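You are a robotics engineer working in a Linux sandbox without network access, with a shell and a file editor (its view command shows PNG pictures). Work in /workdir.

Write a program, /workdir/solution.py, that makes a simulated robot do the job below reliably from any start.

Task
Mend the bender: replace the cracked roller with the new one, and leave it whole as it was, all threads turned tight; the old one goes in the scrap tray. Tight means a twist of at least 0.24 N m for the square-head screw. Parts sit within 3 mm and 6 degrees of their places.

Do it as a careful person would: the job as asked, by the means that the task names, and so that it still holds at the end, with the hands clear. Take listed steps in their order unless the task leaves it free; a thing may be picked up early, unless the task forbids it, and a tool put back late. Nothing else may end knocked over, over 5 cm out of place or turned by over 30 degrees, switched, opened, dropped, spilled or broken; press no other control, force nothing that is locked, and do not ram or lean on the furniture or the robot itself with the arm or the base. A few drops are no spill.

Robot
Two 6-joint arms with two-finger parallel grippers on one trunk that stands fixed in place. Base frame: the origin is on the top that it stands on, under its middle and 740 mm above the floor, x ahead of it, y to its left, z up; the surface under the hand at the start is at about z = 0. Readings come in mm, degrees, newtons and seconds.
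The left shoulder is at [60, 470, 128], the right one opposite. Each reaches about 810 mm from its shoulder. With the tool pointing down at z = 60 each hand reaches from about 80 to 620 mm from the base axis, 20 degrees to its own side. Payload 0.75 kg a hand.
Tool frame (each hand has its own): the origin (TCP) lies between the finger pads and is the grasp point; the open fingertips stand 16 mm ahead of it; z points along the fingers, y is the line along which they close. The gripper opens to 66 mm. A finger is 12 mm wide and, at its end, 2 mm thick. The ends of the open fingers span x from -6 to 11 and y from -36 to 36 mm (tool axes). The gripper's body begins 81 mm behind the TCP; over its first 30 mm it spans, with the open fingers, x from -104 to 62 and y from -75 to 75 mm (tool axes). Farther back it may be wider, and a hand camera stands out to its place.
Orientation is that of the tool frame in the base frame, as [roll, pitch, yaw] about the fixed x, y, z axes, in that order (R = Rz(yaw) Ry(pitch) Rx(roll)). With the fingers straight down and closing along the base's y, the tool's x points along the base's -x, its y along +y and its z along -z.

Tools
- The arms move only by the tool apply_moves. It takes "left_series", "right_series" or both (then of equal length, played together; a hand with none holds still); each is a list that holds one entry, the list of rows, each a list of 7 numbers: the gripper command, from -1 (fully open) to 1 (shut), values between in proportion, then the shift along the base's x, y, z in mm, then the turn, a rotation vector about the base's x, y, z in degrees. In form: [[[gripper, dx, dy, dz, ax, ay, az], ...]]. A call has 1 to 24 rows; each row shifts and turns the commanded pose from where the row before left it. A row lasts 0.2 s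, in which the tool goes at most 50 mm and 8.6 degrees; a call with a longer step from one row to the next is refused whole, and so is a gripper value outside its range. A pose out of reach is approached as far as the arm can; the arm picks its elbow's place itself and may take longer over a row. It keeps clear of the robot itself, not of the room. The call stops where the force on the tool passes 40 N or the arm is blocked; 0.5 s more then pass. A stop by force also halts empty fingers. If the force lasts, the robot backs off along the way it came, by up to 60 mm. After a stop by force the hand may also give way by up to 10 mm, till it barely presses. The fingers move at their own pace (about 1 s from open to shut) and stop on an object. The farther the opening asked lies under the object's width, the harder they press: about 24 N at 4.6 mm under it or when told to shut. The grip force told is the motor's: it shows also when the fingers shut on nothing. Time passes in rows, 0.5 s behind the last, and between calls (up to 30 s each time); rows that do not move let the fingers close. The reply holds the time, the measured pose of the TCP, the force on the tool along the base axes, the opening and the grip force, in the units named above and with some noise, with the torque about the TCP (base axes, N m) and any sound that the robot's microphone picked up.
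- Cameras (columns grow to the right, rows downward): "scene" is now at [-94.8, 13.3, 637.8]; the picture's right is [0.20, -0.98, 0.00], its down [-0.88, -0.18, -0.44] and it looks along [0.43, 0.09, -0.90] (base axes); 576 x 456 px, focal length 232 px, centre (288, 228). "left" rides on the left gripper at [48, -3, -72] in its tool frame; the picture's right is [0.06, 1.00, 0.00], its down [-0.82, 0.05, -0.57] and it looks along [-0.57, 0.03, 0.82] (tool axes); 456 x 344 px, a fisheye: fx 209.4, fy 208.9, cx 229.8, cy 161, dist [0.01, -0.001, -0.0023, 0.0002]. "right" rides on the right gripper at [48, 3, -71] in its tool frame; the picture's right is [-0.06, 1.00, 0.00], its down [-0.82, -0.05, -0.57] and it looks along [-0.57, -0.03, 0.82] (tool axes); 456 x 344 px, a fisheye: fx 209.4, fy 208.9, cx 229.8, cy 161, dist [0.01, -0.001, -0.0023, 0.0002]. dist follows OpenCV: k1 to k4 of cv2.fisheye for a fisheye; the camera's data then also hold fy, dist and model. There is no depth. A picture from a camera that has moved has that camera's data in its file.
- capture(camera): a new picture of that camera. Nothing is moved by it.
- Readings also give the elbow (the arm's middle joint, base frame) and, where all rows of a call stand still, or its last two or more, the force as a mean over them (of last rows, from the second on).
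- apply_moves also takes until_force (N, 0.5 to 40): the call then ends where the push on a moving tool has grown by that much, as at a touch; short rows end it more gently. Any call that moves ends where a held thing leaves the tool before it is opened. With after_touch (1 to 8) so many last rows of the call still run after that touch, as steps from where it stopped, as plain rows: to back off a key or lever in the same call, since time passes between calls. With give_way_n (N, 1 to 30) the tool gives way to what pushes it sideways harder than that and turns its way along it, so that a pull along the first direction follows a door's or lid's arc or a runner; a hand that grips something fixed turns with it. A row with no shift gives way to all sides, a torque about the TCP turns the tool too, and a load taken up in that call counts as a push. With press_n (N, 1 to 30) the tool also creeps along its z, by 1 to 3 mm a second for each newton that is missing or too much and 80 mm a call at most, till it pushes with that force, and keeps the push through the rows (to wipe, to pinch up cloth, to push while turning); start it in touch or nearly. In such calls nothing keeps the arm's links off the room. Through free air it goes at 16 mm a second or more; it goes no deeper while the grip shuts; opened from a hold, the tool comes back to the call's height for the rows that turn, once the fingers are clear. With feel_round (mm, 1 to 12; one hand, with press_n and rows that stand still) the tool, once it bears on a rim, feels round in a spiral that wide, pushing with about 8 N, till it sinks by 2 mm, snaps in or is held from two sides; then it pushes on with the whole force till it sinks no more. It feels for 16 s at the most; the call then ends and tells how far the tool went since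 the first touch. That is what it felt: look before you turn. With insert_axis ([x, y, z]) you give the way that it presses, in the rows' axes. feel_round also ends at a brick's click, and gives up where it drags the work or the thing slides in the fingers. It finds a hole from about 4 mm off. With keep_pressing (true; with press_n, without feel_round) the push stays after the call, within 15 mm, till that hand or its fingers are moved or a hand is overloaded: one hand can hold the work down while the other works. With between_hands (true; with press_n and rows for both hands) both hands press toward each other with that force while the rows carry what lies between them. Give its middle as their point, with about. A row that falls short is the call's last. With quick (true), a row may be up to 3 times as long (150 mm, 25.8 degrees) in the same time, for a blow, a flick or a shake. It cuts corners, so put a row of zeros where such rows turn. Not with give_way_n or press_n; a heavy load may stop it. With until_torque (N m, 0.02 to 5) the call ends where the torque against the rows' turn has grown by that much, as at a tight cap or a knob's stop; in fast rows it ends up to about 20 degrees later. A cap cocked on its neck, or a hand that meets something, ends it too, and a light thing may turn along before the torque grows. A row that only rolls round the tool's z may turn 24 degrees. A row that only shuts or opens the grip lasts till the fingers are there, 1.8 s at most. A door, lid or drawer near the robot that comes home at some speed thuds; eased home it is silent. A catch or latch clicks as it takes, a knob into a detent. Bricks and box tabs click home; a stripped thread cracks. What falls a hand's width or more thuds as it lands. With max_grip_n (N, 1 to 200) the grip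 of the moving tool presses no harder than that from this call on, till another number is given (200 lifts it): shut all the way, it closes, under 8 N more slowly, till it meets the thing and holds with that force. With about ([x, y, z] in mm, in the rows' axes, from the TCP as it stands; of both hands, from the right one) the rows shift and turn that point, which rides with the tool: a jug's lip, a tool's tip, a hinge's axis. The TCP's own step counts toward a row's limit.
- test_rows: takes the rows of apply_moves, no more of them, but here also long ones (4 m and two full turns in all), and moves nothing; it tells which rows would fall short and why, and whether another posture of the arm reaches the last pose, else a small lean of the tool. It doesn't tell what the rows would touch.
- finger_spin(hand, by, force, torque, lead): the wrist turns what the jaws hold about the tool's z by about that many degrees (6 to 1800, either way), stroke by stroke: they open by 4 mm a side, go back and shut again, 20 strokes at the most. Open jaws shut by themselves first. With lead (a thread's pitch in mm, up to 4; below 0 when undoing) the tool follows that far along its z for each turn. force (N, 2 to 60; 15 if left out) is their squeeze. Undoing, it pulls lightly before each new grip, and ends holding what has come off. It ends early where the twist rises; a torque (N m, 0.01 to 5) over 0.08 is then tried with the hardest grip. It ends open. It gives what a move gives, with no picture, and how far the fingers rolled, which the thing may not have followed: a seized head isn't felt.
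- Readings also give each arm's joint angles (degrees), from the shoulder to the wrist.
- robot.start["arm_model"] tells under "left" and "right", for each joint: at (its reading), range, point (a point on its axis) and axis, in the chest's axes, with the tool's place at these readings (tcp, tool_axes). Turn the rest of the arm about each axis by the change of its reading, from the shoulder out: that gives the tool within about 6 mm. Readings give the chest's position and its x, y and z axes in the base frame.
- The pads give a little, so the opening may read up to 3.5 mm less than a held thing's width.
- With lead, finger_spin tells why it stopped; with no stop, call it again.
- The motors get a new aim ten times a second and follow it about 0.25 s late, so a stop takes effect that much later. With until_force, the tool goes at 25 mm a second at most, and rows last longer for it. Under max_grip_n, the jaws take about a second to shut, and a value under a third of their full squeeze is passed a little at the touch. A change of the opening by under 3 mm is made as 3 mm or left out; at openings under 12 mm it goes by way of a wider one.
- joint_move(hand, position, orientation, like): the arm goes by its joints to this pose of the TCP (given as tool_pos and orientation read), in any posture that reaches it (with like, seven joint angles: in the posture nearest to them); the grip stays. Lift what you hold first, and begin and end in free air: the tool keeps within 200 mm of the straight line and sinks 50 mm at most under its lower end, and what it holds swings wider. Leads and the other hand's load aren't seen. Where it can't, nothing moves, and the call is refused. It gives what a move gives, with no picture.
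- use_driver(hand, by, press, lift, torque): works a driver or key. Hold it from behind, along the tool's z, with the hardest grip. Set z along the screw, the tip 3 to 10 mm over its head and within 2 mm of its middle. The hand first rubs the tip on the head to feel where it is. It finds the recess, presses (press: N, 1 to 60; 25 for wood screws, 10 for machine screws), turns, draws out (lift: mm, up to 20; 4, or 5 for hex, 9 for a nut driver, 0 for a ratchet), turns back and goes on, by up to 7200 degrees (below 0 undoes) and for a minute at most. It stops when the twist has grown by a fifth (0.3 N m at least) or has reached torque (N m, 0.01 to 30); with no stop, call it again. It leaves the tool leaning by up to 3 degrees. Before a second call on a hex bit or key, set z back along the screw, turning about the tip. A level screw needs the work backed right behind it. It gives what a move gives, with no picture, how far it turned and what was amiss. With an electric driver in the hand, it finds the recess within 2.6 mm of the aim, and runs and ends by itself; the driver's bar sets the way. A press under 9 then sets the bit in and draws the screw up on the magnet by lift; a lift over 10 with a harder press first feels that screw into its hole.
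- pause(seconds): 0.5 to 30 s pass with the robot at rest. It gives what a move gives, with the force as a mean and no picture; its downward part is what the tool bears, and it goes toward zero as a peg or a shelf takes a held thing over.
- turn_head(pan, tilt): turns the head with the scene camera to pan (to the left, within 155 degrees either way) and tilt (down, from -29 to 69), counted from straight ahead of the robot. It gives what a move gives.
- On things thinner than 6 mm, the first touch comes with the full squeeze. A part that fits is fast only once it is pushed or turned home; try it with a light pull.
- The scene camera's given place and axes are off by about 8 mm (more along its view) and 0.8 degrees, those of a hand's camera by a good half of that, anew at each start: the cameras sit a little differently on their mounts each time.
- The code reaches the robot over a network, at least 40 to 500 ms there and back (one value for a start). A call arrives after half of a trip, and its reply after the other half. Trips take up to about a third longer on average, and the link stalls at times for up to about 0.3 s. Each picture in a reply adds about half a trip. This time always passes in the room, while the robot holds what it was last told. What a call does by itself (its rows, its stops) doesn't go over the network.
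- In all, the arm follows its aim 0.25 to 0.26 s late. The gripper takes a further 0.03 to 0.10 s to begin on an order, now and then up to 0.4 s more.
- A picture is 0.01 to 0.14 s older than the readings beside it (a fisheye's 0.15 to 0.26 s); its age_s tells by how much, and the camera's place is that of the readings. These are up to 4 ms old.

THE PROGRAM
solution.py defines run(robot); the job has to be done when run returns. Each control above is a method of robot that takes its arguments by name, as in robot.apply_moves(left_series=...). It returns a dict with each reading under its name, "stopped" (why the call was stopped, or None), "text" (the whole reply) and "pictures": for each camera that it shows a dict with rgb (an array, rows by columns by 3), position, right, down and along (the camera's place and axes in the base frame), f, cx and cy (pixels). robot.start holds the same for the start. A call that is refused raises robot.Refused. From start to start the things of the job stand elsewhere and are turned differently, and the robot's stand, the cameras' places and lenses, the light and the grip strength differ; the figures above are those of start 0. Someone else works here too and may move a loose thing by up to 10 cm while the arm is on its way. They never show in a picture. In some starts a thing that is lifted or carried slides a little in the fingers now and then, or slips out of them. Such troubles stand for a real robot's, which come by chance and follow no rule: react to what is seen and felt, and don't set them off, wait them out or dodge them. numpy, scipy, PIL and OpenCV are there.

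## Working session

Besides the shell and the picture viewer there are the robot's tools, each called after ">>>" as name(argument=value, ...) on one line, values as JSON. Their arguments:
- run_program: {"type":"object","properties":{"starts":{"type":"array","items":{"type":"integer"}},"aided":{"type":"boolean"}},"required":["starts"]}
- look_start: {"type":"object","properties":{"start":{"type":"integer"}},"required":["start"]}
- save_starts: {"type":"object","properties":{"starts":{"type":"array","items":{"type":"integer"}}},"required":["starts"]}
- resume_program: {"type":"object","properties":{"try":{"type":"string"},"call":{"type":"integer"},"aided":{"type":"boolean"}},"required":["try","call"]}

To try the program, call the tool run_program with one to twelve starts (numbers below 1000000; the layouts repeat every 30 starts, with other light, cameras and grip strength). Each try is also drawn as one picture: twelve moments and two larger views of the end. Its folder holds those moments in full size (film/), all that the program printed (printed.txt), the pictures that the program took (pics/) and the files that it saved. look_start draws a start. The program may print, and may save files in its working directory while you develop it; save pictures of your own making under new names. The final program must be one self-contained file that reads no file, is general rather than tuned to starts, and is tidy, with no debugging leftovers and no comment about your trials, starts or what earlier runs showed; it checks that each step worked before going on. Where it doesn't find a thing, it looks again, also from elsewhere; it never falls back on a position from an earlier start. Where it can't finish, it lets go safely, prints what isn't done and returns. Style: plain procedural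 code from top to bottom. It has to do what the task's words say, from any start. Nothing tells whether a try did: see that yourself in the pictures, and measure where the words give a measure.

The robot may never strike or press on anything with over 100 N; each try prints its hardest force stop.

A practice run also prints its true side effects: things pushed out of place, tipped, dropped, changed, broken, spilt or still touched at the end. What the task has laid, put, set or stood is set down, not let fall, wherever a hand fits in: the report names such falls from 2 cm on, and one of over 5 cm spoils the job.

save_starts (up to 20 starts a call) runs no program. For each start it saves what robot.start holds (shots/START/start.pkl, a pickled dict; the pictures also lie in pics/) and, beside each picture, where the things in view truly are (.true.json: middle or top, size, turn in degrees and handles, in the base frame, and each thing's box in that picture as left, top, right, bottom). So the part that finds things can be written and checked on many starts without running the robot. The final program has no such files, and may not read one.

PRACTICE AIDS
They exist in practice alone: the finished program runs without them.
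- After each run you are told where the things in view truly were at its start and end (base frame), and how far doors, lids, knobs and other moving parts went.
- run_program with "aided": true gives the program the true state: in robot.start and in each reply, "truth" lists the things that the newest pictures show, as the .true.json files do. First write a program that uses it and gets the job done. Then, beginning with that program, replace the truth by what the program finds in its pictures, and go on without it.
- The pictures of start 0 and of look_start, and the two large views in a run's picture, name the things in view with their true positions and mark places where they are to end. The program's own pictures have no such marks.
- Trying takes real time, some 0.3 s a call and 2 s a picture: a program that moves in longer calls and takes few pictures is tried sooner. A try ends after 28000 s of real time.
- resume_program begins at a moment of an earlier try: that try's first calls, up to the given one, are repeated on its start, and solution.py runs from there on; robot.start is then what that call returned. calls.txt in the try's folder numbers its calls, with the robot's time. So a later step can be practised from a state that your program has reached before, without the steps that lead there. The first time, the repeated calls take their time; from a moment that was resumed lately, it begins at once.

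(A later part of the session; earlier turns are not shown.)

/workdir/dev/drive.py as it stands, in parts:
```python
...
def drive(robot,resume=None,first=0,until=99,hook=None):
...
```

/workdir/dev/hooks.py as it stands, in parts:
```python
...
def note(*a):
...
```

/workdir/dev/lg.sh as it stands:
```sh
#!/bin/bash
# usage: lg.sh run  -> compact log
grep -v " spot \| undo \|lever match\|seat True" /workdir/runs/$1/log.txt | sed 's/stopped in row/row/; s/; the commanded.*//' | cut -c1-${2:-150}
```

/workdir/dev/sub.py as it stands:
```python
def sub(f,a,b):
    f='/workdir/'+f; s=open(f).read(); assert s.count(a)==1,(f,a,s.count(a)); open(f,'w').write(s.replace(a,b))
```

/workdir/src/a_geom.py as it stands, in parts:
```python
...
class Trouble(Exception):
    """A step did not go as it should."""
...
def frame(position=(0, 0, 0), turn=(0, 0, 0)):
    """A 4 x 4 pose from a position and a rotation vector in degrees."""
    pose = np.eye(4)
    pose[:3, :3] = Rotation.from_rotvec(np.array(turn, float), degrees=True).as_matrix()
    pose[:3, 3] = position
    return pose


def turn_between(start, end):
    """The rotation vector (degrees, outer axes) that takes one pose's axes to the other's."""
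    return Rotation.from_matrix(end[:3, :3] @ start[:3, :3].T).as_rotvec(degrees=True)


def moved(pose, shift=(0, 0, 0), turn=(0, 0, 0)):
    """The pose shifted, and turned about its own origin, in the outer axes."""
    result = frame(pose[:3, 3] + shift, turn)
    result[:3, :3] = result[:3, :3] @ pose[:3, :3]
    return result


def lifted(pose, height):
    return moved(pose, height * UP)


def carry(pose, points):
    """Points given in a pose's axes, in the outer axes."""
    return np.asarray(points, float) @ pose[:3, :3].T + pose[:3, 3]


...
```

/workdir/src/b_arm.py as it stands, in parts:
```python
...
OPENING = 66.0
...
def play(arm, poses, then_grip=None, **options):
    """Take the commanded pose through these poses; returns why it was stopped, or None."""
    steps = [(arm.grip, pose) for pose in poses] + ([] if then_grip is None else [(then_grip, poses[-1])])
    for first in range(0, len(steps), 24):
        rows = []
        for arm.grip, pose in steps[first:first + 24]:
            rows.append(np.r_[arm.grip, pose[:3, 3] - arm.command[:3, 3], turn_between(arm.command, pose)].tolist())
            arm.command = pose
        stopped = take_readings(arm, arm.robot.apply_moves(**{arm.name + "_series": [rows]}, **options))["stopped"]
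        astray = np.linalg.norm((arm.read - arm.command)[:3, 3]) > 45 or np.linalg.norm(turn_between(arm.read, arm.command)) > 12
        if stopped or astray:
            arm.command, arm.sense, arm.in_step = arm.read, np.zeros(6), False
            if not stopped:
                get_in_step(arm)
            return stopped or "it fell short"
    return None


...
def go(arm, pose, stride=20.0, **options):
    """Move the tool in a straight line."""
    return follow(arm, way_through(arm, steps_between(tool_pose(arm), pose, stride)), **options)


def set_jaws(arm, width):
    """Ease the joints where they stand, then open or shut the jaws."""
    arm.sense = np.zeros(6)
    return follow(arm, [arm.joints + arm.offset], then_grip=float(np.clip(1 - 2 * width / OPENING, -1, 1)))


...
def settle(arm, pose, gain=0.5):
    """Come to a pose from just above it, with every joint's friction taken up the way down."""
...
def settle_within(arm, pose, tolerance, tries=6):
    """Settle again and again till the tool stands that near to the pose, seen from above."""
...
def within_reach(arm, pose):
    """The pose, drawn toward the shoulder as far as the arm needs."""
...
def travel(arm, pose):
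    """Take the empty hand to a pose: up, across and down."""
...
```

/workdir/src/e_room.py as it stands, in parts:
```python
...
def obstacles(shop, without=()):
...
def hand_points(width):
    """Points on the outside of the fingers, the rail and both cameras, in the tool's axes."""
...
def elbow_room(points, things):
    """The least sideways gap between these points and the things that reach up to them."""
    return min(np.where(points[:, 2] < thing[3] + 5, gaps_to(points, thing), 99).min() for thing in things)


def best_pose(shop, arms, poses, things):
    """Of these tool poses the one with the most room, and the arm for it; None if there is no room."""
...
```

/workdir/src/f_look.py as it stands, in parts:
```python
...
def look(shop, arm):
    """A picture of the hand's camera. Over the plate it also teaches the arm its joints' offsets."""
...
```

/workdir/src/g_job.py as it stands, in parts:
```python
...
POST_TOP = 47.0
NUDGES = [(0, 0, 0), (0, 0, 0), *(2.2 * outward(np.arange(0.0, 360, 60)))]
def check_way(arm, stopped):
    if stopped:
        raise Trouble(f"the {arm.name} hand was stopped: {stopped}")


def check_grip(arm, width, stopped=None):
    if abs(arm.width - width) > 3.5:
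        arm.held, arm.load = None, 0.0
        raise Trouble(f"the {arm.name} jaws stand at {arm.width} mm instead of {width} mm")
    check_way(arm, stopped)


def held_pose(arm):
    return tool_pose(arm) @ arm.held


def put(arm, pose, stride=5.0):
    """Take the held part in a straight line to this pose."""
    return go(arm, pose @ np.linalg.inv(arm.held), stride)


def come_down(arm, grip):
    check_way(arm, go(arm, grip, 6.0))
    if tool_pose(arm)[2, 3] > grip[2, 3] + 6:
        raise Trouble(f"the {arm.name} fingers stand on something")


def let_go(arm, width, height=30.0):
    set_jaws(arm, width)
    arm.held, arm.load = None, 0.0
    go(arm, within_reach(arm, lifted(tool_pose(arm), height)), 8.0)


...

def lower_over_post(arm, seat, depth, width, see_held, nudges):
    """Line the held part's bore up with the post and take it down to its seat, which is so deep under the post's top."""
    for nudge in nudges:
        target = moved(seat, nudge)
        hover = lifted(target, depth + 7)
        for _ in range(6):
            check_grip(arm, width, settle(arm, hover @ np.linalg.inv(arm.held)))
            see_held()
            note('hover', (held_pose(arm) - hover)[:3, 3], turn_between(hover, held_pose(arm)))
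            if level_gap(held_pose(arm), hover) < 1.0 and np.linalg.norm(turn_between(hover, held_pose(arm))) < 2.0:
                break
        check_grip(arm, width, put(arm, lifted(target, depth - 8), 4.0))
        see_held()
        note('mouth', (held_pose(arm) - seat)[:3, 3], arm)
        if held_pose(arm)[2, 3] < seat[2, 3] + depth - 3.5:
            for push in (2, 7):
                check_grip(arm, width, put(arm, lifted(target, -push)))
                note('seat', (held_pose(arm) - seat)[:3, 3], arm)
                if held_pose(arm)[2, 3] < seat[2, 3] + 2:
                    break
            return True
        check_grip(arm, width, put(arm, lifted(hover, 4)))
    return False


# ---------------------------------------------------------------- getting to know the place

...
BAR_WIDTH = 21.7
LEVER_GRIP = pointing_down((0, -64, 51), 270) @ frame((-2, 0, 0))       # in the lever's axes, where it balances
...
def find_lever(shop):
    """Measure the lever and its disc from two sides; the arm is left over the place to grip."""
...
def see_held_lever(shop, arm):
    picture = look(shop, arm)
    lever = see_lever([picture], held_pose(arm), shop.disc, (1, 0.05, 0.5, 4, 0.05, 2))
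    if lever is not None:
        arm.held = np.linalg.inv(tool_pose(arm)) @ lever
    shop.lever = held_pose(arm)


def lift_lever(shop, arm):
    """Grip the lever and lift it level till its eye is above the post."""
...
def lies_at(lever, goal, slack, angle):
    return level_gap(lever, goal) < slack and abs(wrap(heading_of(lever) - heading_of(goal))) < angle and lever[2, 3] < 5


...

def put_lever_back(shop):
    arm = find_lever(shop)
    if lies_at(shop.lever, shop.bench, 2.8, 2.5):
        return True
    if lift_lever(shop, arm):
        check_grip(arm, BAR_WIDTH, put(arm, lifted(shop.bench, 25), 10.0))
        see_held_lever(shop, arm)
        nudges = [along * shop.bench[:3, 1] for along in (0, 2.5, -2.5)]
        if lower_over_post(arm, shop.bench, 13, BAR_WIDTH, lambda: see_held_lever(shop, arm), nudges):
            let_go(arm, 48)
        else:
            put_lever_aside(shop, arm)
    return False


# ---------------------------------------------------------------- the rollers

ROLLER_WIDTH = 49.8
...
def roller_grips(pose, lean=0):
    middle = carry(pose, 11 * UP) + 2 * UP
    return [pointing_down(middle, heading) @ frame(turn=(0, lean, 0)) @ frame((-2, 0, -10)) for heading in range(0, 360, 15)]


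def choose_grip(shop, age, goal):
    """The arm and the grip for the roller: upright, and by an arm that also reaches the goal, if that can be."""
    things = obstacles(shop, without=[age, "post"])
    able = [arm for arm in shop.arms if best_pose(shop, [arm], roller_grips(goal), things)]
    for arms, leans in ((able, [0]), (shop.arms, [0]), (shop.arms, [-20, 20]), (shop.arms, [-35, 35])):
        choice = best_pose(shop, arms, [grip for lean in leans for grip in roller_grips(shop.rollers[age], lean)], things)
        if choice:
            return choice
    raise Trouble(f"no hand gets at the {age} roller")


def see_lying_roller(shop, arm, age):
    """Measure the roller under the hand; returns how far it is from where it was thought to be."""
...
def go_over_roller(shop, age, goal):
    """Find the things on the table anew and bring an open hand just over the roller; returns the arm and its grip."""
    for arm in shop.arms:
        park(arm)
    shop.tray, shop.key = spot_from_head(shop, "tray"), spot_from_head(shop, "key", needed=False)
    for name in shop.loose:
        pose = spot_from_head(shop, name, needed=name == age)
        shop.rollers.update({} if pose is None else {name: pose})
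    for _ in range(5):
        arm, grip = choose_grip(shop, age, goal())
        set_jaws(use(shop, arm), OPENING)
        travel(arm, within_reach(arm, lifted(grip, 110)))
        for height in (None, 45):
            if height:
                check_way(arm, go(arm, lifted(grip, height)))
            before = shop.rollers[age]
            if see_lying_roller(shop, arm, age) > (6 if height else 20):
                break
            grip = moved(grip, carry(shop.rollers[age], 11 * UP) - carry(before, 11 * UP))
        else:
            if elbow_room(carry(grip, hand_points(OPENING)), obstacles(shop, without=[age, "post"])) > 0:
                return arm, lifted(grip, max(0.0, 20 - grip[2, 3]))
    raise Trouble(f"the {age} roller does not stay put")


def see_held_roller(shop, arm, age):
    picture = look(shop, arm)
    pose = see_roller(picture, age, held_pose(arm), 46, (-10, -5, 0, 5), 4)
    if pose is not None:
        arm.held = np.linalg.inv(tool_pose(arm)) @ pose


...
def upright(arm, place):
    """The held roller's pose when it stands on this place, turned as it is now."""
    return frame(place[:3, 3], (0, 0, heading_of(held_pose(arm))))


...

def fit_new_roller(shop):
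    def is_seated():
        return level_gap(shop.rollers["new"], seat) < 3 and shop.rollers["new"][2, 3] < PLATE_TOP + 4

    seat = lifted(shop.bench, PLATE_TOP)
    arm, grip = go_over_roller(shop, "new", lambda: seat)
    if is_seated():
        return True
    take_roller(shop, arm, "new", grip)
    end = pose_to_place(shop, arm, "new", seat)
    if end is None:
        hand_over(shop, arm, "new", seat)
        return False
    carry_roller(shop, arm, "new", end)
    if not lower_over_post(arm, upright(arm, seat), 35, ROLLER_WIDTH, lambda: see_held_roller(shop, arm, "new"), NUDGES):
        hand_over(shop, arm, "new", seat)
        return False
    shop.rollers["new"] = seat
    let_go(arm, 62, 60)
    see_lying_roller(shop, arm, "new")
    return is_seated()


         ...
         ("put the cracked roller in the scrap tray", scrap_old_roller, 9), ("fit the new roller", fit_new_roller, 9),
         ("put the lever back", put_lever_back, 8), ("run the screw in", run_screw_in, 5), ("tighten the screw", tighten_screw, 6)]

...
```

```bash
cd /workdir && sed -n '/SNAP 3/,/SNAP 5/p' runs/025_start7/log.txt | cut -c1-150; for s in 7 6 4; do sed -n '/SNAP 6/,$p' runs/025_start$s/log.txt | cut -c1-130 | grep -v " in \|STOP"; done
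```

```text
#102 179s SNAP 3
#105 183s spot tray [243.8 270.4   0. ] 105.0
#106 183s spot key [ 285.  -283.5    0. ] 60.0
#107 183s spot new [ 140. -156.    0.] 0.0
#112 191s  see old [-0.5 -0.1 11.7] 0.86 0.91 err [-0.3 -0.  -0.3] tilt 1.0/0
#116 196s  see old [-0.2  0.1 12.6] 0.72 0.82 err [-0.3  0.2  0.6] tilt 0.8/0
#121 204s  see old [-0.8 -0.1 13.3] 0.40 0.77 err [-0.9 -0.1  1.3] tilt 0.3/0
#127 215s  see old [ -0.4 274.3  33.1] 0.57 0.81 err [7.5 1.2 0.1] tilt 0.6/0
#129 216s see tray [241.9 269.9   0. ] 0.5100215928819445
#131 219s down [244.4 270.8   3.7] [left [245.2 270.3  26.1] z[-0.4  0.2] h150 F[-3.  2. 20.] M0.00 w49.6]
#136 226s spot tray [243.8 270.4   0. ] 105.0
#137 226s spot old [241. 267.   0.] 0.0
#137 226s SNAP 4
#138 226s spot tray [243.8 270.4   0. ] 105.0
#139 226s spot key [ 285.  -283.5    0. ] 60.0
#140 226s spot old [241. 267.   0.] 0.0
#141 226s spot new [ 140. -156.    0.] 0.0
#145 233s  see new [-125.5 -142.1   -1. ] 0.88 0.88 err [-4.4  5.9 -1. ] tilt 0.7/0
#148 236s  see new [-124.6 -141.7    0.6] 0.75 0.89 err [-3.6  6.5  0.6] tilt 0.9/0
#153 244s  see new [-124.3 -141.3    0.9] 0.48 0.81 err [-2.4  6.7  0.9] tilt 0.6/0
#157 251s  see new [-1.6 -2.9 59.7] 0.59 0.85 err [ 0.5 -0.7  1.7] tilt 1.3/2
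#160 255s  see new [-0.3  0.8 54.1] 0.55 0.79 err [ 0.7 -1.2  2.1] tilt 0.1/0
#160 255s hover [-0.3  0.8  0.1] [ 0.  -0.1 -0.2]
#164 259s  see new [ 0.1 -0.9 36.7] 0.54 0.69 err [ 1.1 -0.6  1.7] tilt 1.2/2
#164 259s mouth [ 0.1 -0.8 24.7] [right [253.5  -3.1  58.3] z[-0.2  0.4] h-43 F[ 1.  2. -0.] M0.03 w48.2]
#165 261s seat [ 0.6 -0.   2. ] [right [254.   -2.8  35.6] z[-0.2  1.8] h-43 F[ 1.  1. 12.] M-0.07 w48.2]
#169 266s  see new [ 0.4  0.2 13.6] 0.71 0.82 err [ 0.4 -0.8  1.6] tilt 0.1/0
#169 266s SNAP 5
#220 336s SNAP 6
#224 341s look n 126 jump [-6.3  1.6 -0.8]
#224 341s  see disc [-0.3  1.  -0. ] 0.52 0.90 err [-0.3  0.  -0.5] tilt 0.0/0 screw [ 0. -1.  9.] 0
#241 363s flats [right [254.6  -3.7  82.3] z[0.  0.1] h-88 F[ 2.  4. -0.] M0.02 w10.9]
#250 377s flats [right [253.5  -3.5  82.3] z[-0.  0.] h2 F[0. 4. 1.] M0.02 w10.9]
#281 458s SNAP 7
#294 475s flats [0. 2. 2.] [right [254.6  -2.   75.8] z[ 0.1 -0. ] h-94 F[1. 5. 2.] M0.01 w10.9]
#295 476s tight [right [254.6  -2.1  75.8] z[0.1 0. ] h-96 F[3. 5. 1.] M0.28 w10.9]
#296 477s tight [right [254.9  -2.   75.9] z[ 0.2 -0. ] h-100 F[ 3.  3. -0.] M0.36 w10.9]
#297 478s tight [right [255.2  -2.1  75.8] z[ 0.3 -0. ] h-103 F[ 2.  2. -0.] M0.45 w10.9]
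#302 486s END
#250 352s SNAP 6
#255 361s  see disc [ 0.2 -0.4 -0. ] 0.42 0.65 err [ 0.2 -0.4 -0.5] tilt 0.0/0 screw [0. 0. 9.] 0
#278 390s flats [left [306.8  46.8  82.3] z[-0.   0.4] h-179 F[ 1. -1. -1.] M0.00 w10.8]
#291 411s flats [left [306.8  46.6  80.6] z[ 0.1 -0. ] h-89 F[ 2. -5.  1.] M-0.05 w10.8]
#321 491s SNAP 7
#331 503s look n 132 jump [-0.1  3.1 -0.4]
#347 526s flats [ 2. -2.  0.] [left [306.5  46.   74.9] z[-0.1  0.6] h94 F[-2.  3. -1.] M0.01 w10.8]
#348 527s tight [left [306.5  46.   74.9] z[-0.1  0.6] h91 F[-2.  2.  0.] M0.20 w10.8]
#349 528s tight [left [306.4  46.   74.9] z[-0.1  0.7] h87 F[-2.  2. -0.] M0.24 w10.8]
#350 529s tight [left [306.3  46.   74.9] z[-0.1  0.6] h83 F[-2.  2. -1.] M0.26 w10.8]
#351 529s tight [left [306.2  46.   74.9] z[-0.2  0.6] h80 F[-3.  2.  0.] M0.31 w11.0]
#352 530s tight [left [306.1  46.   74.9] z[-0.2  0.6] h76 F[ 0. -2.  2.] M0.35 w11.0]
#353 531s tight [left [306.   45.9  75.3] z[-0.2  0.7] h72 F[-3.  3.  1.] M0.44 w11.0]
#358 540s END
#373 620s SNAP 6
#379 632s  see disc [-0.3 -0.1 -0. ] 0.46 0.76 err [ 0.7 -1.1 -0.5] tilt 0.0/0 screw [ 1. -1.  9.] 0
#394 659s flats [left [306.6  44.5  81.6] z[-0.1  0.1] h-179 F[ 2. -3. -1.] M-0.01 w10.7]
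#408 687s flats [left [307.2  46.1  81.5] z[0.1 0.3] h-89 F[2. 0. 0.] M-0.02 w10.7]
#437 771s SNAP 7
#447 786s look n 129 jump [-0.4  3.5 -0.2]
#452 797s flats [-2.  3.  2.] [left [306.9  42.4  77.3] z[-0.5  0. ] h92 F[-4.  5. -0.] M0.03 w10.7]
#453 798s tight [left [306.8  42.4  77.3] z[-0.6  0. ] h90 F[-4.  6.  0.] M0.27 w10.7]
#454 799s tight [left [306.6  42.4  77.3] z[-0.6  0. ] h86 F[-6.  6.  1.] M0.35 w11.0]
#455 800s tight [left [306.4  42.3  77.3] z[-0.7  0. ] h83 F[-5.  6. -0.] M0.42 w11.0]
#460 810s END
```

```bash
cd /workdir && python3 - <<'E'
exec(open('dev/sub.py').read())
s=open('src/g_job.py').read()
a=s.index('def lower_over_post'); b=s.index('# ---------------------------------------------------------------- getting to know')
s=s[:a]+'''def line_up(arm, hover, mouth, width, see_held):
    """Bring the held part to this pose, judged by the lower end of its bore, which is so high above its origin."""
    for _ in range(6):
        check_grip(arm, width, settle(arm, hover @ np.linalg.inv(arm.held)))
        see_held()
        miss = carry(held_pose(arm), mouth * UP) - carry(hover, mouth * UP)
        note('hover', miss, turn_between(hover, held_pose(arm)))
        if np.linalg.norm(miss[:2]) < 1.0 and np.linalg.norm(turn_between(hover, held_pose(arm))) < 2.0:
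            return


'''+s[b:]
a=s.index('def put_lever_back'); b=s.index('# ---------------------------------------------------------------- the rollers')
s=s[:a]+'''def straighten_lever(shop, arm):
    """Shut the jaws on the bar where it should lie, which swings it there about the post."""
    grip = shop.bench @ frame((0, -32, 3)) @ LEVER_GRIP
    set_jaws(arm, OPENING)
    travel(arm, lifted(grip, 22))
    look(shop, arm)
    settle_within(arm, lifted(grip, 22), 0.8)
    come_down(arm, grip)
    set_jaws(arm, 17)
    let_go(arm, 48)


def put_lever_back(shop):
    arm = find_lever(shop)
    if lies_at(shop.lever, shop.bench, 2.8, 9):
        if abs(carry(np.linalg.inv(shop.bench) @ shop.lever, (0, -95, 0))[0]) < 1.5 + 0.1 * shop.attempt:
            return True
        straighten_lever(shop, arm)
    elif lift_lever(shop, arm):
        seat = shop.bench @ frame((0, -1.3, 0))         # from this side the eye slides on to the post
        check_grip(arm, BAR_WIDTH, put(arm, lifted(seat, 25), 10.0))
        see_held_lever(shop, arm)
        line_up(arm, lifted(seat, 21), 34, BAR_WIDTH, lambda: see_held_lever(shop, arm))
        check_grip(arm, BAR_WIDTH, put(arm, lifted(seat, -1), 4.0))
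        shop.lever = seat
        let_go(arm, 48)
    return False


'''+s[b:]
open('src/g_job.py','w').write(s)
sub('src/g_job.py','''def fit_new_roller(shop):
    def is_seated():''','''def lower_over_post(shop, arm, seat):
    """Line the held roller up with the post and slide it down; returns whether it went on."""
    for nudge in NUDGES:
        target = moved(seat, nudge)
        line_up(arm, lifted(target, 43), 0, ROLLER_WIDTH, lambda: see_held_roller(shop, arm, "new"))
        check_grip(arm, ROLLER_WIDTH, put(arm, lifted(target, 27), 4.0))
        see_held_roller(shop, arm, "new")
        note('mouth', (held_pose(arm) - seat)[:3, 3], arm)
        if held_pose(arm)[2, 3] < POST_TOP - 3.5:
            for push in (2, 7):
                check_grip(arm, ROLLER_WIDTH, put(arm, lifted(target, -push)))
                note('seat', (held_pose(arm) - seat)[:3, 3], arm)
                if held_pose(arm)[2, 3] < seat[2, 3] + 3:
                    break
            return True
        check_grip(arm, ROLLER_WIDTH, put(arm, lifted(target, 47)))
    return False


def fit_new_roller(shop):
    def is_seated():''')
sub('src/g_job.py','''lower_over_post(arm, upright(arm, seat), 35, ROLLER_WIDTH, lambda: see_held_roller(shop, arm, "new"), NUDGES):''','''lower_over_post(shop, arm, upright(arm, seat)):''')
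sub('src/g_job.py','''    for arms, leans in ((able, [0]), (shop.arms, [0]), (shop.arms, [-20, 20]), (shop.arms, [-35, 35])):
        choice = best_pose(shop, arms, [grip for lean in leans for grip in roller_grips(shop.rollers[age], lean)], things)
''','''    for arms, leans, near in ((able, [0], things), (shop.arms, [0], things), (shop.arms, [-20, 20], things),
                              (shop.arms, [-35, 35], things), (shop.arms, [0], [thing for thing in things if thing[3] > 100])):
        choice = best_pose(shop, arms, [grip for lean in leans for grip in roller_grips(shop.rollers[age], lean)], near)
''')
sub('src/g_job.py','''        travel(arm, within_reach(arm, lifted(grip, 110)))
        for height in (None, 45):
            if height:
                check_way(arm, go(arm, lifted(grip, height)))
            before = shop.rollers[age]
            if see_lying_roller(shop, arm, age) > (6 if height else 20):
                break
            grip = moved(grip, carry(shop.rollers[age], 11 * UP) - carry(before, 11 * UP))
        else:
            if elbow_room(carry(grip, hand_points(OPENING)), obstacles(shop, without=[age, "post"])) > 0:
                return arm, lifted(grip, max(0.0, 20 - grip[2, 3]))
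    raise Trouble(f"the {age} roller does not stay put")''','''        travel(arm, within_reach(arm, lifted(grip, 115)))
        for slack in (20, 6):
            before = shop.rollers[age]
            strayed = see_lying_roller(shop, arm, age) > slack
            grip = moved(grip, carry(shop.rollers[age], 11 * UP) - carry(before, 11 * UP))
            grip = lifted(grip, max(0.0, 20 - grip[2, 3]))
            if strayed or elbow_room(carry(grip, hand_points(OPENING)), obstacles(shop, without=[age, "post"])) <= 0:
                break
            check_way(arm, go(arm, lifted(grip, 45)))
        else:
            return arm, grip
    raise Trouble(f"no grip is found on the {age} roller")''')
sub('src/b_arm.py','[:3, 3]) > 45 or','[:3, 3]) > 70 or')
sub('src/g_job.py','("put the lever back", put_lever_back, 8)','("put the lever back", put_lever_back, 12)')
E
cat > solution.py <<'E'
exec(open('/workdir/dev/drive.py').read())
def run(robot): drive(robot)
E
cp solution.py dev/solution_dev.py
```

```text
(no output)
```

>>> run_program(starts=[2,5,8,10,11,12,13,14], aided=true)

```text
start 2: the program ran to its end; ended at 727 s after 423 calls; force stops 0; side effects: none; picture: runs/027_start2/film.png
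truly, at the start (base frame, mm): new roller middle [204.0, -268.0, 11.0], turned 157.0 degrees; bending lever middle [205.0, 50.0, 32.0], turned -90.0 degrees; cover disc middle [205.0, 145.0, 51.0], turned -90.0 degrees; square-head screw middle [205.0, 145.0, 55.0], turned -90.0 degrees; cracked roller middle [205.0, 145.0, 23.0], turned -90.0 degrees; bender scrap top [306.0, 385.0, 4.0], turned -113.0 degrees; scrap tray middle [306.0, 385.0, 18.0], turned -113.0 degrees; reinforcing bar middle [245.0, -774.0, 17.0], turned -90.0 degrees; bar rack middle [245.0, -795.0, 10.0], turned -90.0 degrees; box key middle [194.0, -130.0, 63.0], turned -85.0 degrees; reinforcing bar middle [245.0, -816.0, 17.0], turned -90.0 degrees; key stand middle [194.0, -130.0, 14.0], turned -85.0 degrees
truly, at the end (base frame, mm): new roller middle [205.0, 145.0, 23.0], turned -68.0 degrees; bending lever middle [204.0, 49.0, 32.0], turned -90.0 degrees; cover disc middle [205.0, 144.0, 51.0], turned -90.0 degrees; square-head screw middle [205.0, 145.0, 55.0], turned -29.0 degrees; cracked roller middle [312.0, 393.0, 15.0], turned 140.0 degrees; bender scrap top [306.0, 385.0, 4.0], turned -113.0 degrees; scrap tray middle [306.0, 385.0, 18.0], turned -113.0 degrees; box key middle [194.0, -130.0, 63.0], turned -85.0 degrees; key stand middle [194.0, -130.0, 14.0], turned -85.0 degrees; reinforcing bar middle [245.0, -774.0, 17.0], turned -90.0 degrees
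The screw was twisted with 0.45 N m.

start 5: the program ran to its end; ended at 622 s after 327 calls; force stops 0; side effects: none; picture: runs/027_start5/film.png
truly, at the start (base frame, mm): new roller middle [317.0, 40.0, 11.0], turned 141.0 degrees; bending lever middle [205.0, -50.0, 32.0], turned -90.0 degrees; cover disc middle [205.0, 45.0, 51.0], turned -90.0 degrees; square-head screw middle [205.0, 45.0, 55.0], turned -90.0 degrees; cracked roller middle [205.0, 45.0, 23.0], turned -90.0 degrees; bender scrap top [321.0, 252.0, 4.0], turned -96.0 degrees; box key middle [321.0, -145.0, 63.0], turned -101.0 degrees; scrap tray middle [321.0, 252.0, 18.0], turned -96.0 degrees; key stand middle [321.0, -145.0, 14.0], turned -101.0 degrees; leaflet middle [554.0, 18.0, 133.0], turned -95.0 degrees
truly, at the end (base frame, mm): new roller middle [205.0, 45.0, 23.0], turned -77.0 degrees; bending lever middle [204.0, -51.0, 32.0], turned -91.0 degrees; cover disc middle [204.0, 45.0, 51.0], turned -85.0 degrees; square-head screw middle [205.0, 45.0, 55.0], turned -12.0 degrees; cracked roller middle [331.0, 250.0, 15.0], turned 145.0 degrees; bender scrap top [321.0, 252.0, 4.0], turned -96.0 degrees; scrap tray middle [321.0, 252.0, 18.0], turned -96.0 degrees; box key middle [321.0, -145.0, 63.0], turned -101.0 degrees; key stand middle [321.0, -145.0, 14.0], turned -101.0 degrees
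Setback: the left jaws stand at 15.6 mm instead of 10.8 mm.
The screw was twisted with 0.43 N m.

start 8: the program ran to its end; ended at 530 s after 313 calls; force stops 0; side effects: none; picture: runs/027_start8/film.png
truly, at the start (base frame, mm): new roller middle [55.0, -95.0, 11.0], turned -7.0 degrees; bending lever middle [255.0, -100.0, 32.0], turned -90.0 degrees; cover disc middle [255.0, -5.0, 51.0], turned -90.0 degrees; square-head screw middle [255.0, -5.0, 55.0], turned -90.0 degrees; cracked roller middle [255.0, -5.0, 23.0], turned -90.0 degrees; bender scrap top [245.0, 243.0, 4.0], turned -74.0 degrees; scrap tray middle [245.0, 243.0, 18.0], turned -74.0 degrees; box key middle [403.0, -321.0, 63.0], turned -58.0 degrees; leaflet middle [502.0, 13.0, 133.0], turned -104.0 degrees; key stand middle [403.0, -321.0, 14.0], turned -58.0 degrees
truly, at the end (base frame, mm): new roller middle [255.0, -5.0, 23.0], turned -62.0 degrees; bending lever middle [255.0, -101.0, 32.0], turned -90.0 degrees; cover disc middle [255.0, -5.0, 51.0], turned -91.0 degrees; square-head screw middle [255.0, -5.0, 55.0], turned -16.0 degrees; cracked roller middle [251.0, 251.0, 15.0], turned -88.0 degrees; bender scrap top [245.0, 243.0, 4.0], turned -74.0 degrees; box key middle [403.0, -321.0, 63.0], turned -58.0 degrees; scrap tray middle [245.0, 243.0, 18.0], turned -74.0 degrees; key stand middle [403.0, -321.0, 14.0], turned -58.0 degrees
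The screw was twisted with 0.43 N m.

start 10: the program ran to its end; ended at 520 s after 309 calls; force stops 0; side effects: none; picture: runs/027_start10/film.png
truly, at the start (base frame, mm): new roller middle [175.0, -208.0, 11.0], turned 84.0 degrees; bending lever middle [255.0, -50.0, 32.0], turned -90.0 degrees; cover disc middle [255.0, 45.0, 51.0], turned -90.0 degrees; square-head screw middle [255.0, 45.0, 55.0], turned -90.0 degrees; cracked roller middle [255.0, 45.0, 23.0], turned -90.0 degrees; bender scrap top [345.0, 264.0, 4.0], turned -55.0 degrees; box key middle [405.0, -187.0, 63.0], turned -81.0 degrees; key stand middle [405.0, -187.0, 14.0], turned -81.0 degrees; scrap tray middle [345.0, 264.0, 18.0], turned -55.0 degrees; leaflet middle [600.0, 52.0, 133.0], turned -88.0 degrees
truly, at the end (base frame, mm): new roller middle [255.0, 45.0, 23.0], turned 156.0 degrees; bending lever middle [254.0, -51.0, 32.0], turned -90.0 degrees; cover disc middle [255.0, 45.0, 51.0], turned -90.0 degrees; square-head screw middle [255.0, 45.0, 55.0], turned -29.0 degrees; cracked roller middle [354.0, 264.0, 15.0], turned 140.0 degrees; bender scrap top [345.0, 264.0, 4.0], turned -55.0 degrees; scrap tray middle [345.0, 264.0, 18.0], turned -55.0 degrees; box key middle [405.0, -187.0, 63.0], turned -81.0 degrees; key stand middle [405.0, -187.0, 14.0], turned -81.0 degrees
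The screw was twisted with 0.36 N m.

start 11: the program ran to its end; ended at 367 s after 242 calls; force stops 0; side effects: none; picture: runs/027_start11/film.png
truly, at the start (base frame, mm): new roller middle [96.0, -48.0, 11.0], turned -133.0 degrees; bending lever middle [305.0, 50.0, 32.0], turned -90.0 degrees; cover disc middle [305.0, 145.0, 51.0], turned -90.0 degrees; square-head screw middle [305.0, 145.0, 55.0], turned -90.0 degrees; cracked roller middle [305.0, 145.0, 23.0], turned -90.0 degrees; bender scrap top [384.0, 388.0, 4.0], turned -111.0 degrees; scrap tray middle [384.0, 388.0, 18.0], turned -111.0 degrees; box key middle [377.0, -157.0, 63.0], turned -80.0 degrees; reinforcing bar middle [345.0, -774.0, 17.0], turned -90.0 degrees; key stand middle [377.0, -157.0, 14.0], turned -80.0 degrees; bar rack middle [345.0, -795.0, 10.0], turned -90.0 degrees; reinforcing bar middle [345.0, -816.0, 17.0], turned -90.0 degrees
truly, at the end (base frame, mm): new roller middle [305.0, 145.0, 23.0], turned -86.0 degrees; bending lever middle [305.0, 49.0, 34.0], turned -90.0 degrees; cover disc middle [305.0, 143.0, 60.0], turned -89.0 degrees; square-head screw middle [305.0, 142.0, 64.0], turned 2.0 degrees; cracked roller middle [388.0, 379.0, 15.0], turned 145.0 degrees; bender scrap top [384.0, 388.0, 4.0], turned -111.0 degrees; scrap tray middle [384.0, 388.0, 18.0], turned -111.0 degrees; box key middle [377.0, -157.0, 63.0], turned -80.0 degrees; key stand middle [377.0, -157.0, 14.0], turned -80.0 degrees
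Setback: the disc does not show on the lever.
Setback: the disc does not show on the lever.
Setback: the disc does not show on the lever.
Setback: the disc does not show on the lever.
Setback: the disc does not show on the lever.
NOT DONE run the screw in

start 12: the program ran to its end; ended at 552 s after 348 calls; force stops 0; side effects: none; picture: runs/027_start12/film.png
truly, at the start (base frame, mm): new roller middle [39.0, -188.0, 11.0], turned 19.0 degrees; bending lever middle [255.0, -100.0, 32.0], turned -90.0 degrees; cover disc middle [255.0, -5.0, 51.0], turned -90.0 degrees; square-head screw middle [255.0, -5.0, 55.0], turned -90.0 degrees; cracked roller middle [255.0, -5.0, 23.0], turned -90.0 degrees; bender scrap top [224.0, 222.0, 4.0], turned -109.0 degrees; box key middle [371.0, -332.0, 63.0], turned -57.0 degrees; scrap tray middle [224.0, 222.0, 18.0], turned -109.0 degrees; key stand middle [371.0, -332.0, 14.0], turned -57.0 degrees; leaflet middle [599.0, 23.0, 133.0], turned -94.0 degrees
truly, at the end (base frame, mm): new roller middle [255.0, -4.0, 23.0], turned 61.0 degrees; bending lever middle [254.0, -101.0, 32.0], turned -90.0 degrees; cover disc middle [254.0, -4.0, 51.0], turned -81.0 degrees; square-head screw middle [255.0, -5.0, 55.0], turned -11.0 degrees; cracked roller middle [227.0, 208.0, 15.0], turned -80.0 degrees; bender scrap top [224.0, 222.0, 4.0], turned -109.0 degrees; box key middle [371.0, -332.0, 63.0], turned -57.0 degrees; key stand middle [371.0, -332.0, 14.0], turned -57.0 degrees; scrap tray middle [224.0, 222.0, 18.0], turned -109.0 degrees
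Setback: the right jaws stand at 0.0 mm instead of 21.7 mm.
The screw was twisted with 0.43 N m.

start 13: the program ran to its end; ended at 535 s after 337 calls; force stops 0; side effects: none; picture: runs/027_start13/film.png
truly, at the start (base frame, mm): new roller middle [122.0, 28.0, 11.0], turned 46.0 degrees; bending lever middle [255.0, -50.0, 32.0], turned -90.0 degrees; cover disc middle [255.0, 45.0, 51.0], turned -90.0 degrees; square-head screw middle [255.0, 45.0, 55.0], turned -90.0 degrees; cracked roller middle [255.0, 45.0, 23.0], turned -90.0 degrees; bender scrap top [234.0, 234.0, 4.0], turned -88.0 degrees; box key middle [324.0, -241.0, 63.0], turned -76.0 degrees; leaflet middle [566.0, 56.0, 133.0], turned -98.0 degrees; scrap tray middle [234.0, 234.0, 18.0], turned -88.0 degrees; key stand middle [324.0, -241.0, 14.0], turned -76.0 degrees
truly, at the end (base frame, mm): new roller middle [255.0, 45.0, 23.0], turned 92.0 degrees; bending lever middle [256.0, -51.0, 32.0], turned -90.0 degrees; cover disc middle [254.0, 45.0, 51.0], turned -89.0 degrees; square-head screw middle [255.0, 45.0, 55.0], turned -32.0 degrees; cracked roller middle [240.0, 237.0, 15.0], turned -60.0 degrees; bender scrap top [234.0, 234.0, 4.0], turned -88.0 degrees; box key middle [324.0, -241.0, 63.0], turned -76.0 degrees; scrap tray middle [234.0, 234.0, 18.0], turned -88.0 degrees; key stand middle [324.0, -241.0, 14.0], turned -76.0 degrees
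Setback: the right jaws stand at 0.0 mm instead of 21.7 mm.
The screw was twisted with 0.49 N m.

start 14: the program ran to its end; ended at 588 s after 296 calls; force stops 0; side effects: none; picture: runs/027_start14/film.png
truly, at the start (base frame, mm): new roller middle [207.0, -261.0, 11.0], turned 39.0 degrees; bending lever middle [205.0, -50.0, 32.0], turned -90.0 degrees; cover disc middle [205.0, 45.0, 51.0], turned -90.0 degrees; square-head screw middle [205.0, 45.0, 55.0], turned -90.0 degrees; cracked roller middle [205.0, 45.0, 23.0], turned -90.0 degrees; bender scrap top [229.0, 317.0, 4.0], turned -80.0 degrees; box key middle [361.0, -253.0, 63.0], turned -69.0 degrees; leaflet middle [532.0, 31.0, 133.0], turned -93.0 degrees; key stand middle [361.0, -253.0, 14.0], turned -69.0 degrees; scrap tray middle [229.0, 317.0, 18.0], turned -80.0 degrees
truly, at the end (base frame, mm): new roller middle [205.0, 46.0, 23.0], turned 116.0 degrees; bending lever middle [205.0, -51.0, 32.0], turned -90.0 degrees; cover disc middle [205.0, 45.0, 51.0], turned -90.0 degrees; square-head screw middle [205.0, 45.0, 55.0], turned -28.0 degrees; cracked roller middle [234.0, 324.0, 15.0], turned -95.0 degrees; bender scrap top [229.0, 317.0, 4.0], turned -80.0 degrees; scrap tray middle [229.0, 317.0, 18.0], turned -80.0 degrees; box key middle [361.0, -253.0, 63.0], turned -69.0 degrees; key stand middle [361.0, -253.0, 14.0], turned -69.0 degrees
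The screw was twisted with 0.39 N m.
```

```bash
cd /workdir && dev/lg.sh 027_start11 140 | sed -n '/SNAP 5/,$p' | head -30; echo ---5; dev/lg.sh 027_start5 140 | sed -n '/SNAP 6/,$p' | head -32; for s in 12 13; do echo ---$s; dev/lg.sh 027_start$s 140 | grep -B3 -A14 TROUBLE; done
```

```text
#176 280s SNAP 5
#182 288s look n 145 jump [ 3.1 -0.   0.6]
#182 288s  see lever [ 69.  -11.6  -0.1] 0.00 0.93 err [0.9 1.1 1.4] yaw 0.3 tilt 0.1/1
#187 296s  see lever [ 69.3 -12.5  -2.4] 0.00 0.86 err [ 1.2  0.4 -0.9] yaw 0.2 tilt 0.5/1
#187 296s  see lever [ 69.3 -11.9  -0.3] 0.00 0.88 err [1.1 0.8 1.2] yaw 0.3 tilt 0.0/1
#187 296s  see disc [ 68.6 -12.4  -0.3] 0.57 0.73 err [ 0.6 -0.4  1.2] tilt 0.0/1 screw [0. 0. 4.] 1
#197 309s  see lever [67.  -9.2 21.1] 0.00 0.70 err [ 2.3 -0.   1.6] yaw -0.5 tilt 1.4/1
#200 312s  see lever [-1.  -1.5 21.4] 0.00 0.73 err [-0.   0.7  1.9] yaw -0.2 tilt 1.0/1
#203 316s  see lever [ 0.8  0.5 19.5] 0.00 0.71 err [-0.1  1.   2. ] yaw -0.1 tilt 0.4/2
#203 316s hover [ 0.8  1.6 -1.5] [ 0.4  0.2 -0.1]
#206 319s  see lever [-0.  -1.1 21.1] 0.00 0.69 err [0.  0.6 1.6] yaw -0.1 tilt 0.2/2
#206 319s hover [0.  0.2 0.1] [ 0.1  0.1 -0.1]
#215 333s  see lever [ 2.3 -0.6 -0. ] 0.00 0.93 err [ 2.3  0.1 -9.5] yaw -1.4 tilt 0.0/4
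#220 341s  see lever [1.  1.7 6. ] 0.00 0.93 err [ 0.9  0.5 -3.6] yaw -0.6 tilt 3.5/4
#220 341s  see lever [ 1.9 -0.5  0.3] 0.00 0.85 err [ 1.9  0.1 -9.2] yaw -1.2 tilt 0.2/4
#220 341s  see disc [1.9 4.9 0.3] 0.60 0.71 err [ 1.9  6.7 -9.2] tilt 0.2/4 screw [ 0. -1.  4.] 4
#220 341s SNAP 6
#224 348s look n 160 jump [-4.8  3.2 -1.6]
#224 348s  see disc [ 2.7 -3.8  0. ] 0.23 0.31 err [ 2.7 -1.8 -9.5] tilt 0.0/4 screw [ 0. -1.  4.] 4
#224 348s TROUBLE the disc does not show on the lever ['run_screw_in:194', 'centre_disc:160']
#228 352s  see disc [ 1.1 -3.7  0. ] 0.16 0.28 err [ 1.1 -1.7 -9.5] tilt 0.0/4 screw [ 0. -1.  4.] 4
#228 352s TROUBLE the disc does not show on the lever ['run_screw_in:194', 'centre_disc:160']
#232 356s  see disc [ 2.9 -5.1  0. ] 0.24 0.40 err [ 2.9 -3.1 -9.5] tilt 0.0/4 screw [ 0. -1.  4.] 4
#232 356s TROUBLE the disc does not show on the lever ['run_screw_in:194', 'centre_disc:160']
#236 360s  see disc [ 3.  -5.1 -0. ] 0.23 0.42 err [ 3.  -3.1 -9.5] tilt 0.0/4 screw [ 0. -1.  4.] 4
#236 360s TROUBLE the disc does not show on the lever ['run_screw_in:194', 'centre_disc:160']
#240 363s  see disc [ 1.3 -3.5  0. ] 0.24 0.31 err [ 1.3 -1.5 -9.5] tilt 0.0/4 screw [ 0. -1.  4.] 4
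#240 363s TROUBLE the disc does not show on the lever ['run_screw_in:194', 'centre_disc:160']
#240 363s NOT DONE run the screw in
#242 367s END
---5
#221 399s SNAP 6
#226 410s  see disc [ 3.2 -6.2 -0. ] 0.39 0.65 err [ 0.2 -1.2 -0.5] tilt 0.0/0 screw [ 0. -2. 10.] 0
#235 428s disc [left [209.7  47.6  65.6] z[-0.3  0.1] h-152 F[ 0. -1.  0.] M0.02 w36.8]
#241 438s  see disc [-0.8 -0.1 -0. ] 0.41 0.65 err [ 0.2 -0.1 -0.5] tilt 0.0/0 screw [1. 0. 9.] 0
#251 454s flats [left [206.3  45.5  83.1] z[-0.1 -0.1] h-179 F[ 2. -4. -1.] M-0.01 w10.8]
#260 470s flats [left [207.3  46.2  82.1] z[0.2 0.2] h-90 F[ 1. -4. -1.] M0.03 w10.8]
#262 478s in 0 [left [204.5  43.3  81.4] z[-0.  -0.5] h0 F[-1. -5.  6.] M0.02 w10.8] None
#267 495s in 270 [left [203.6  43.2  79.8] z[-0.4 -0.2] h1 F[-0. -4.  1.] M0.05 w10.8] None
#272 511s in 540 [left [204.9  43.1  79.2] z[-0.2 -0.1] h1 F[ 0. -6. -1.] M0.02 w10.8] None
#277 529s in 810 [left [204.   43.   80.3] z[-0.2 -0.5] h1 F[ 1. -7. -0.] M0.00 w10.8] None
#283 548s in 1080 [left [203.5  43.2  79.8] z[-0.3 -0.4] h1 F[-2. -4.  0.] M0.05 w10.8] None
#288 561s STOP apply_moves row 8 (left hand): the torque grew by the amount asked
#288 561s in 1350 [left [210.9  43.8  79.4] z[ 0.5 -0.4] h-171 F[-2.  2.  0.] M-0.11 w10.8] row 8 (left hand): the torque grew by the amount
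#290 565s SNAP 7
#300 579s look n 110 jump [-0.4  3.2 -0.5]
#303 586s TROUBLE the left jaws stand at 15.6 mm instead of 10.8 mm ['tighten_screw:223', 'check_grip:17']
#316 606s flats [-1.  1.  0.] [left [206.8  44.3  75.7] z[ 0.1 -0. ] h99 F[ 1. -2.  2.] M0.03 w10.8]
#317 607s tight [left [206.7  44.3  75.7] z[ 0.  -0.1] h96 F[-0. -2.  3.] M0.17 w10.8]
#318 608s tight [left [206.5  44.3  75.7] z[-0.  -0.1] h92 F[ 1. -2.  3.] M0.21 w10.8]
#319 609s tight [left [206.4  44.3  75.7] z[ 0. -0.] h89 F[-0.  2. -0.] M0.28 w10.8]
#320 610s tight [left [206.2  44.3  75.7] z[-0.  -0.1] h85 F[ 0. -1.  2.] M0.31 w10.8]
#321 611s tight [left [206.1  44.3  75.7] z[-0.2 -0.1] h81 F[-0.  1.  1.] M0.31 w10.8]
#322 612s tight [left [206.   44.3  75.8] z[-0.2 -0. ] h77 F[-1.  2.  1.] M0.43 w11.0]
#327 622s END
---12
#183 282s  see disc [ 69.9 -13.8  -0.3] 0.60 0.69 err [-0.1 -0.8  1.2] tilt 0.1/1 screw [ 0. -2.  4.] 1
#194 295s  see lever [ 73.7 -17.   26.9] 0.00 0.33 err [ 3.1  1.6 28.4] yaw 0.7 tilt 0.2/1
#195 297s STOP apply_moves row 1 (right hand): the held thing left the tool
#195 297s TROUBLE the right jaws stand at 0.0 mm instead of 21.7 mm ['put_lever_back:345', 'check_grip:17']
#203 308s  see lever [ 70.4 -17.4   0. ] 0.00 0.92 err [-0.1  1.2  1.5] yaw 0.6 tilt 0.2/1
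#208 316s  see lever [ 70.8 -18.1  -1.7] 0.00 0.91 err [ 0.2  0.5 -0.2] yaw 0.4 tilt 0.1/1
#208 316s  see lever [ 70.8 -17.7  -0.4] 0.00 0.88 err [0.1 0.9 1.1] yaw 0.5 tilt 0.1/1
#208 316s  see disc [ 69.9 -16.7  -0.4] 0.59 0.68 err [-0.  -0.6  1.1] tilt 0.1/1 screw [ 0. -1.  4.] 1
#217 326s  see lever [ 71.3 -20.5  16. ] 0.00 0.71 err [1.9 0.5 0.5] yaw 0.3 tilt 1.0/2
#220 329s  see lever [ 70.1 -20.4  21.1] 0.00 0.77 err [1.5 0.3 0.6] yaw 0.3 tilt 0.4/2
#223 332s  see lever [-0.7 -4.8 18.7] 0.00 0.74 err [1.1 1.  2.2] yaw -0.3 tilt 0.3/2
#226 335s  see lever [-1.  -1.3 19.1] 0.00 0.73 err [1.1 0.5 1.6] yaw -0.3 tilt 0.1/3
#226 335s hover [-0.9  0.1 -1.9] [-0.1  0.  -0.3]
#234 347s  see lever [-0.3 -0.  -0.2] 0.00 0.96 err [ 0.7  0.8 -0.7] yaw -0.5 tilt 0.1/0
#239 355s  see lever [-0.2  0.2 -0.2] 0.00 0.94 err [ 0.8  0.7 -0.7] yaw -0.4 tilt 0.4/0
#239 355s  see lever [-0.2  0.  -0.3] 0.00 0.88 err [ 0.8  0.8 -0.8] yaw -0.5 tilt 0.0/0
#239 355s  see disc [-0.3  2.1 -0.3] 0.55 0.74 err [ 0.7  1.1 -0.8] tilt 0.0/0 screw [ 1. -1.  9.] 0
#239 355s SNAP 6
---13
#74 139s  see lever [-0.  -0.6 -0.1] 0.00 0.75 err [-0.  -0.9 -0.6] yaw -0.1 tilt 0.1/0
#74 139s  see disc [ 0.2  0.9 -0.1] 0.55 0.76 err [ 0.2  0.8 -0.6] tilt 0.1/0 screw [0. 0. 9.] 0
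#81 149s STOP apply_moves row 6 (right hand): the held thing left the tool
#81 149s TROUBLE the right jaws stand at 0.0 mm instead of 21.7 mm ['take_lever_off:317', 'lift_lever:291', 'check_grip:17']
#89 160s  see lever [ 0.2 -0.1 -0.2] 0.00 0.96 err [ 0.5  0.7 -0.7] yaw -0.6 tilt 0.1/0
#93 167s  see lever [ 0.2 -0.2  0.4] 0.00 0.75 err [ 0.5 -0.1 -0.1] yaw -0.4 tilt 1.2/0
#93 167s  see lever [ 0.2 -0.9 -0.3] 0.00 0.76 err [ 0.6 -0.1 -0.8] yaw -0.6 tilt 0.1/0
#93 167s  see disc [ 1.3  0.4 -0.2] 0.55 0.67 err [ 0.3  0.4 -0.7] tilt 0.1/0 screw [-1.  0.  9.] 0
#102 178s  see lever [-1.5 -1.6 17.6] 0.00 0.63 err [-0.9  0.7  1. ] yaw -0.1 tilt 0.8/1
#105 181s  see lever [-2.7 -1.8 30.1] 0.00 0.66 err [-0.3 -0.2  1.6] yaw -0.4 tilt 0.3/2
#108 184s  see lever [ 70.5 -17.2  20.9] 0.00 0.77 err [ 2.2 -0.2 -0.7] yaw -0.3 tilt 1.7/3
#117 197s  see lever [ 69.9 -14.6  -0.3] 0.00 0.87 err [0.7 0.1 1.2] yaw -0.4 tilt 0.1/1
#122 205s  see lever [ 70.2 -16.6  -4.9] 0.00 0.83 err [ 1.4 -1.2 -3.4] yaw -0.8 tilt 1.4/1
#122 205s  see lever [ 70.3 -15.2  -1.2] 0.00 0.79 err [ 1.1 -0.5  0.3] yaw -0.5 tilt 0.1/1
#122 205s  see disc [ 71.4 -14.9  -1.2] 0.58 0.72 err [0.4 0.1 0.3] tilt 0.1/1 screw [-1.  1.  4.] 1
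#122 205s SNAP 3
#131 216s look n 158 jump [-3.4  1.5 -1.3]
#131 216s  see old [-0.1  0.1 11.1] 0.87 0.84 err [-0.1  0.2 -0.9] tilt 0.6/0
```

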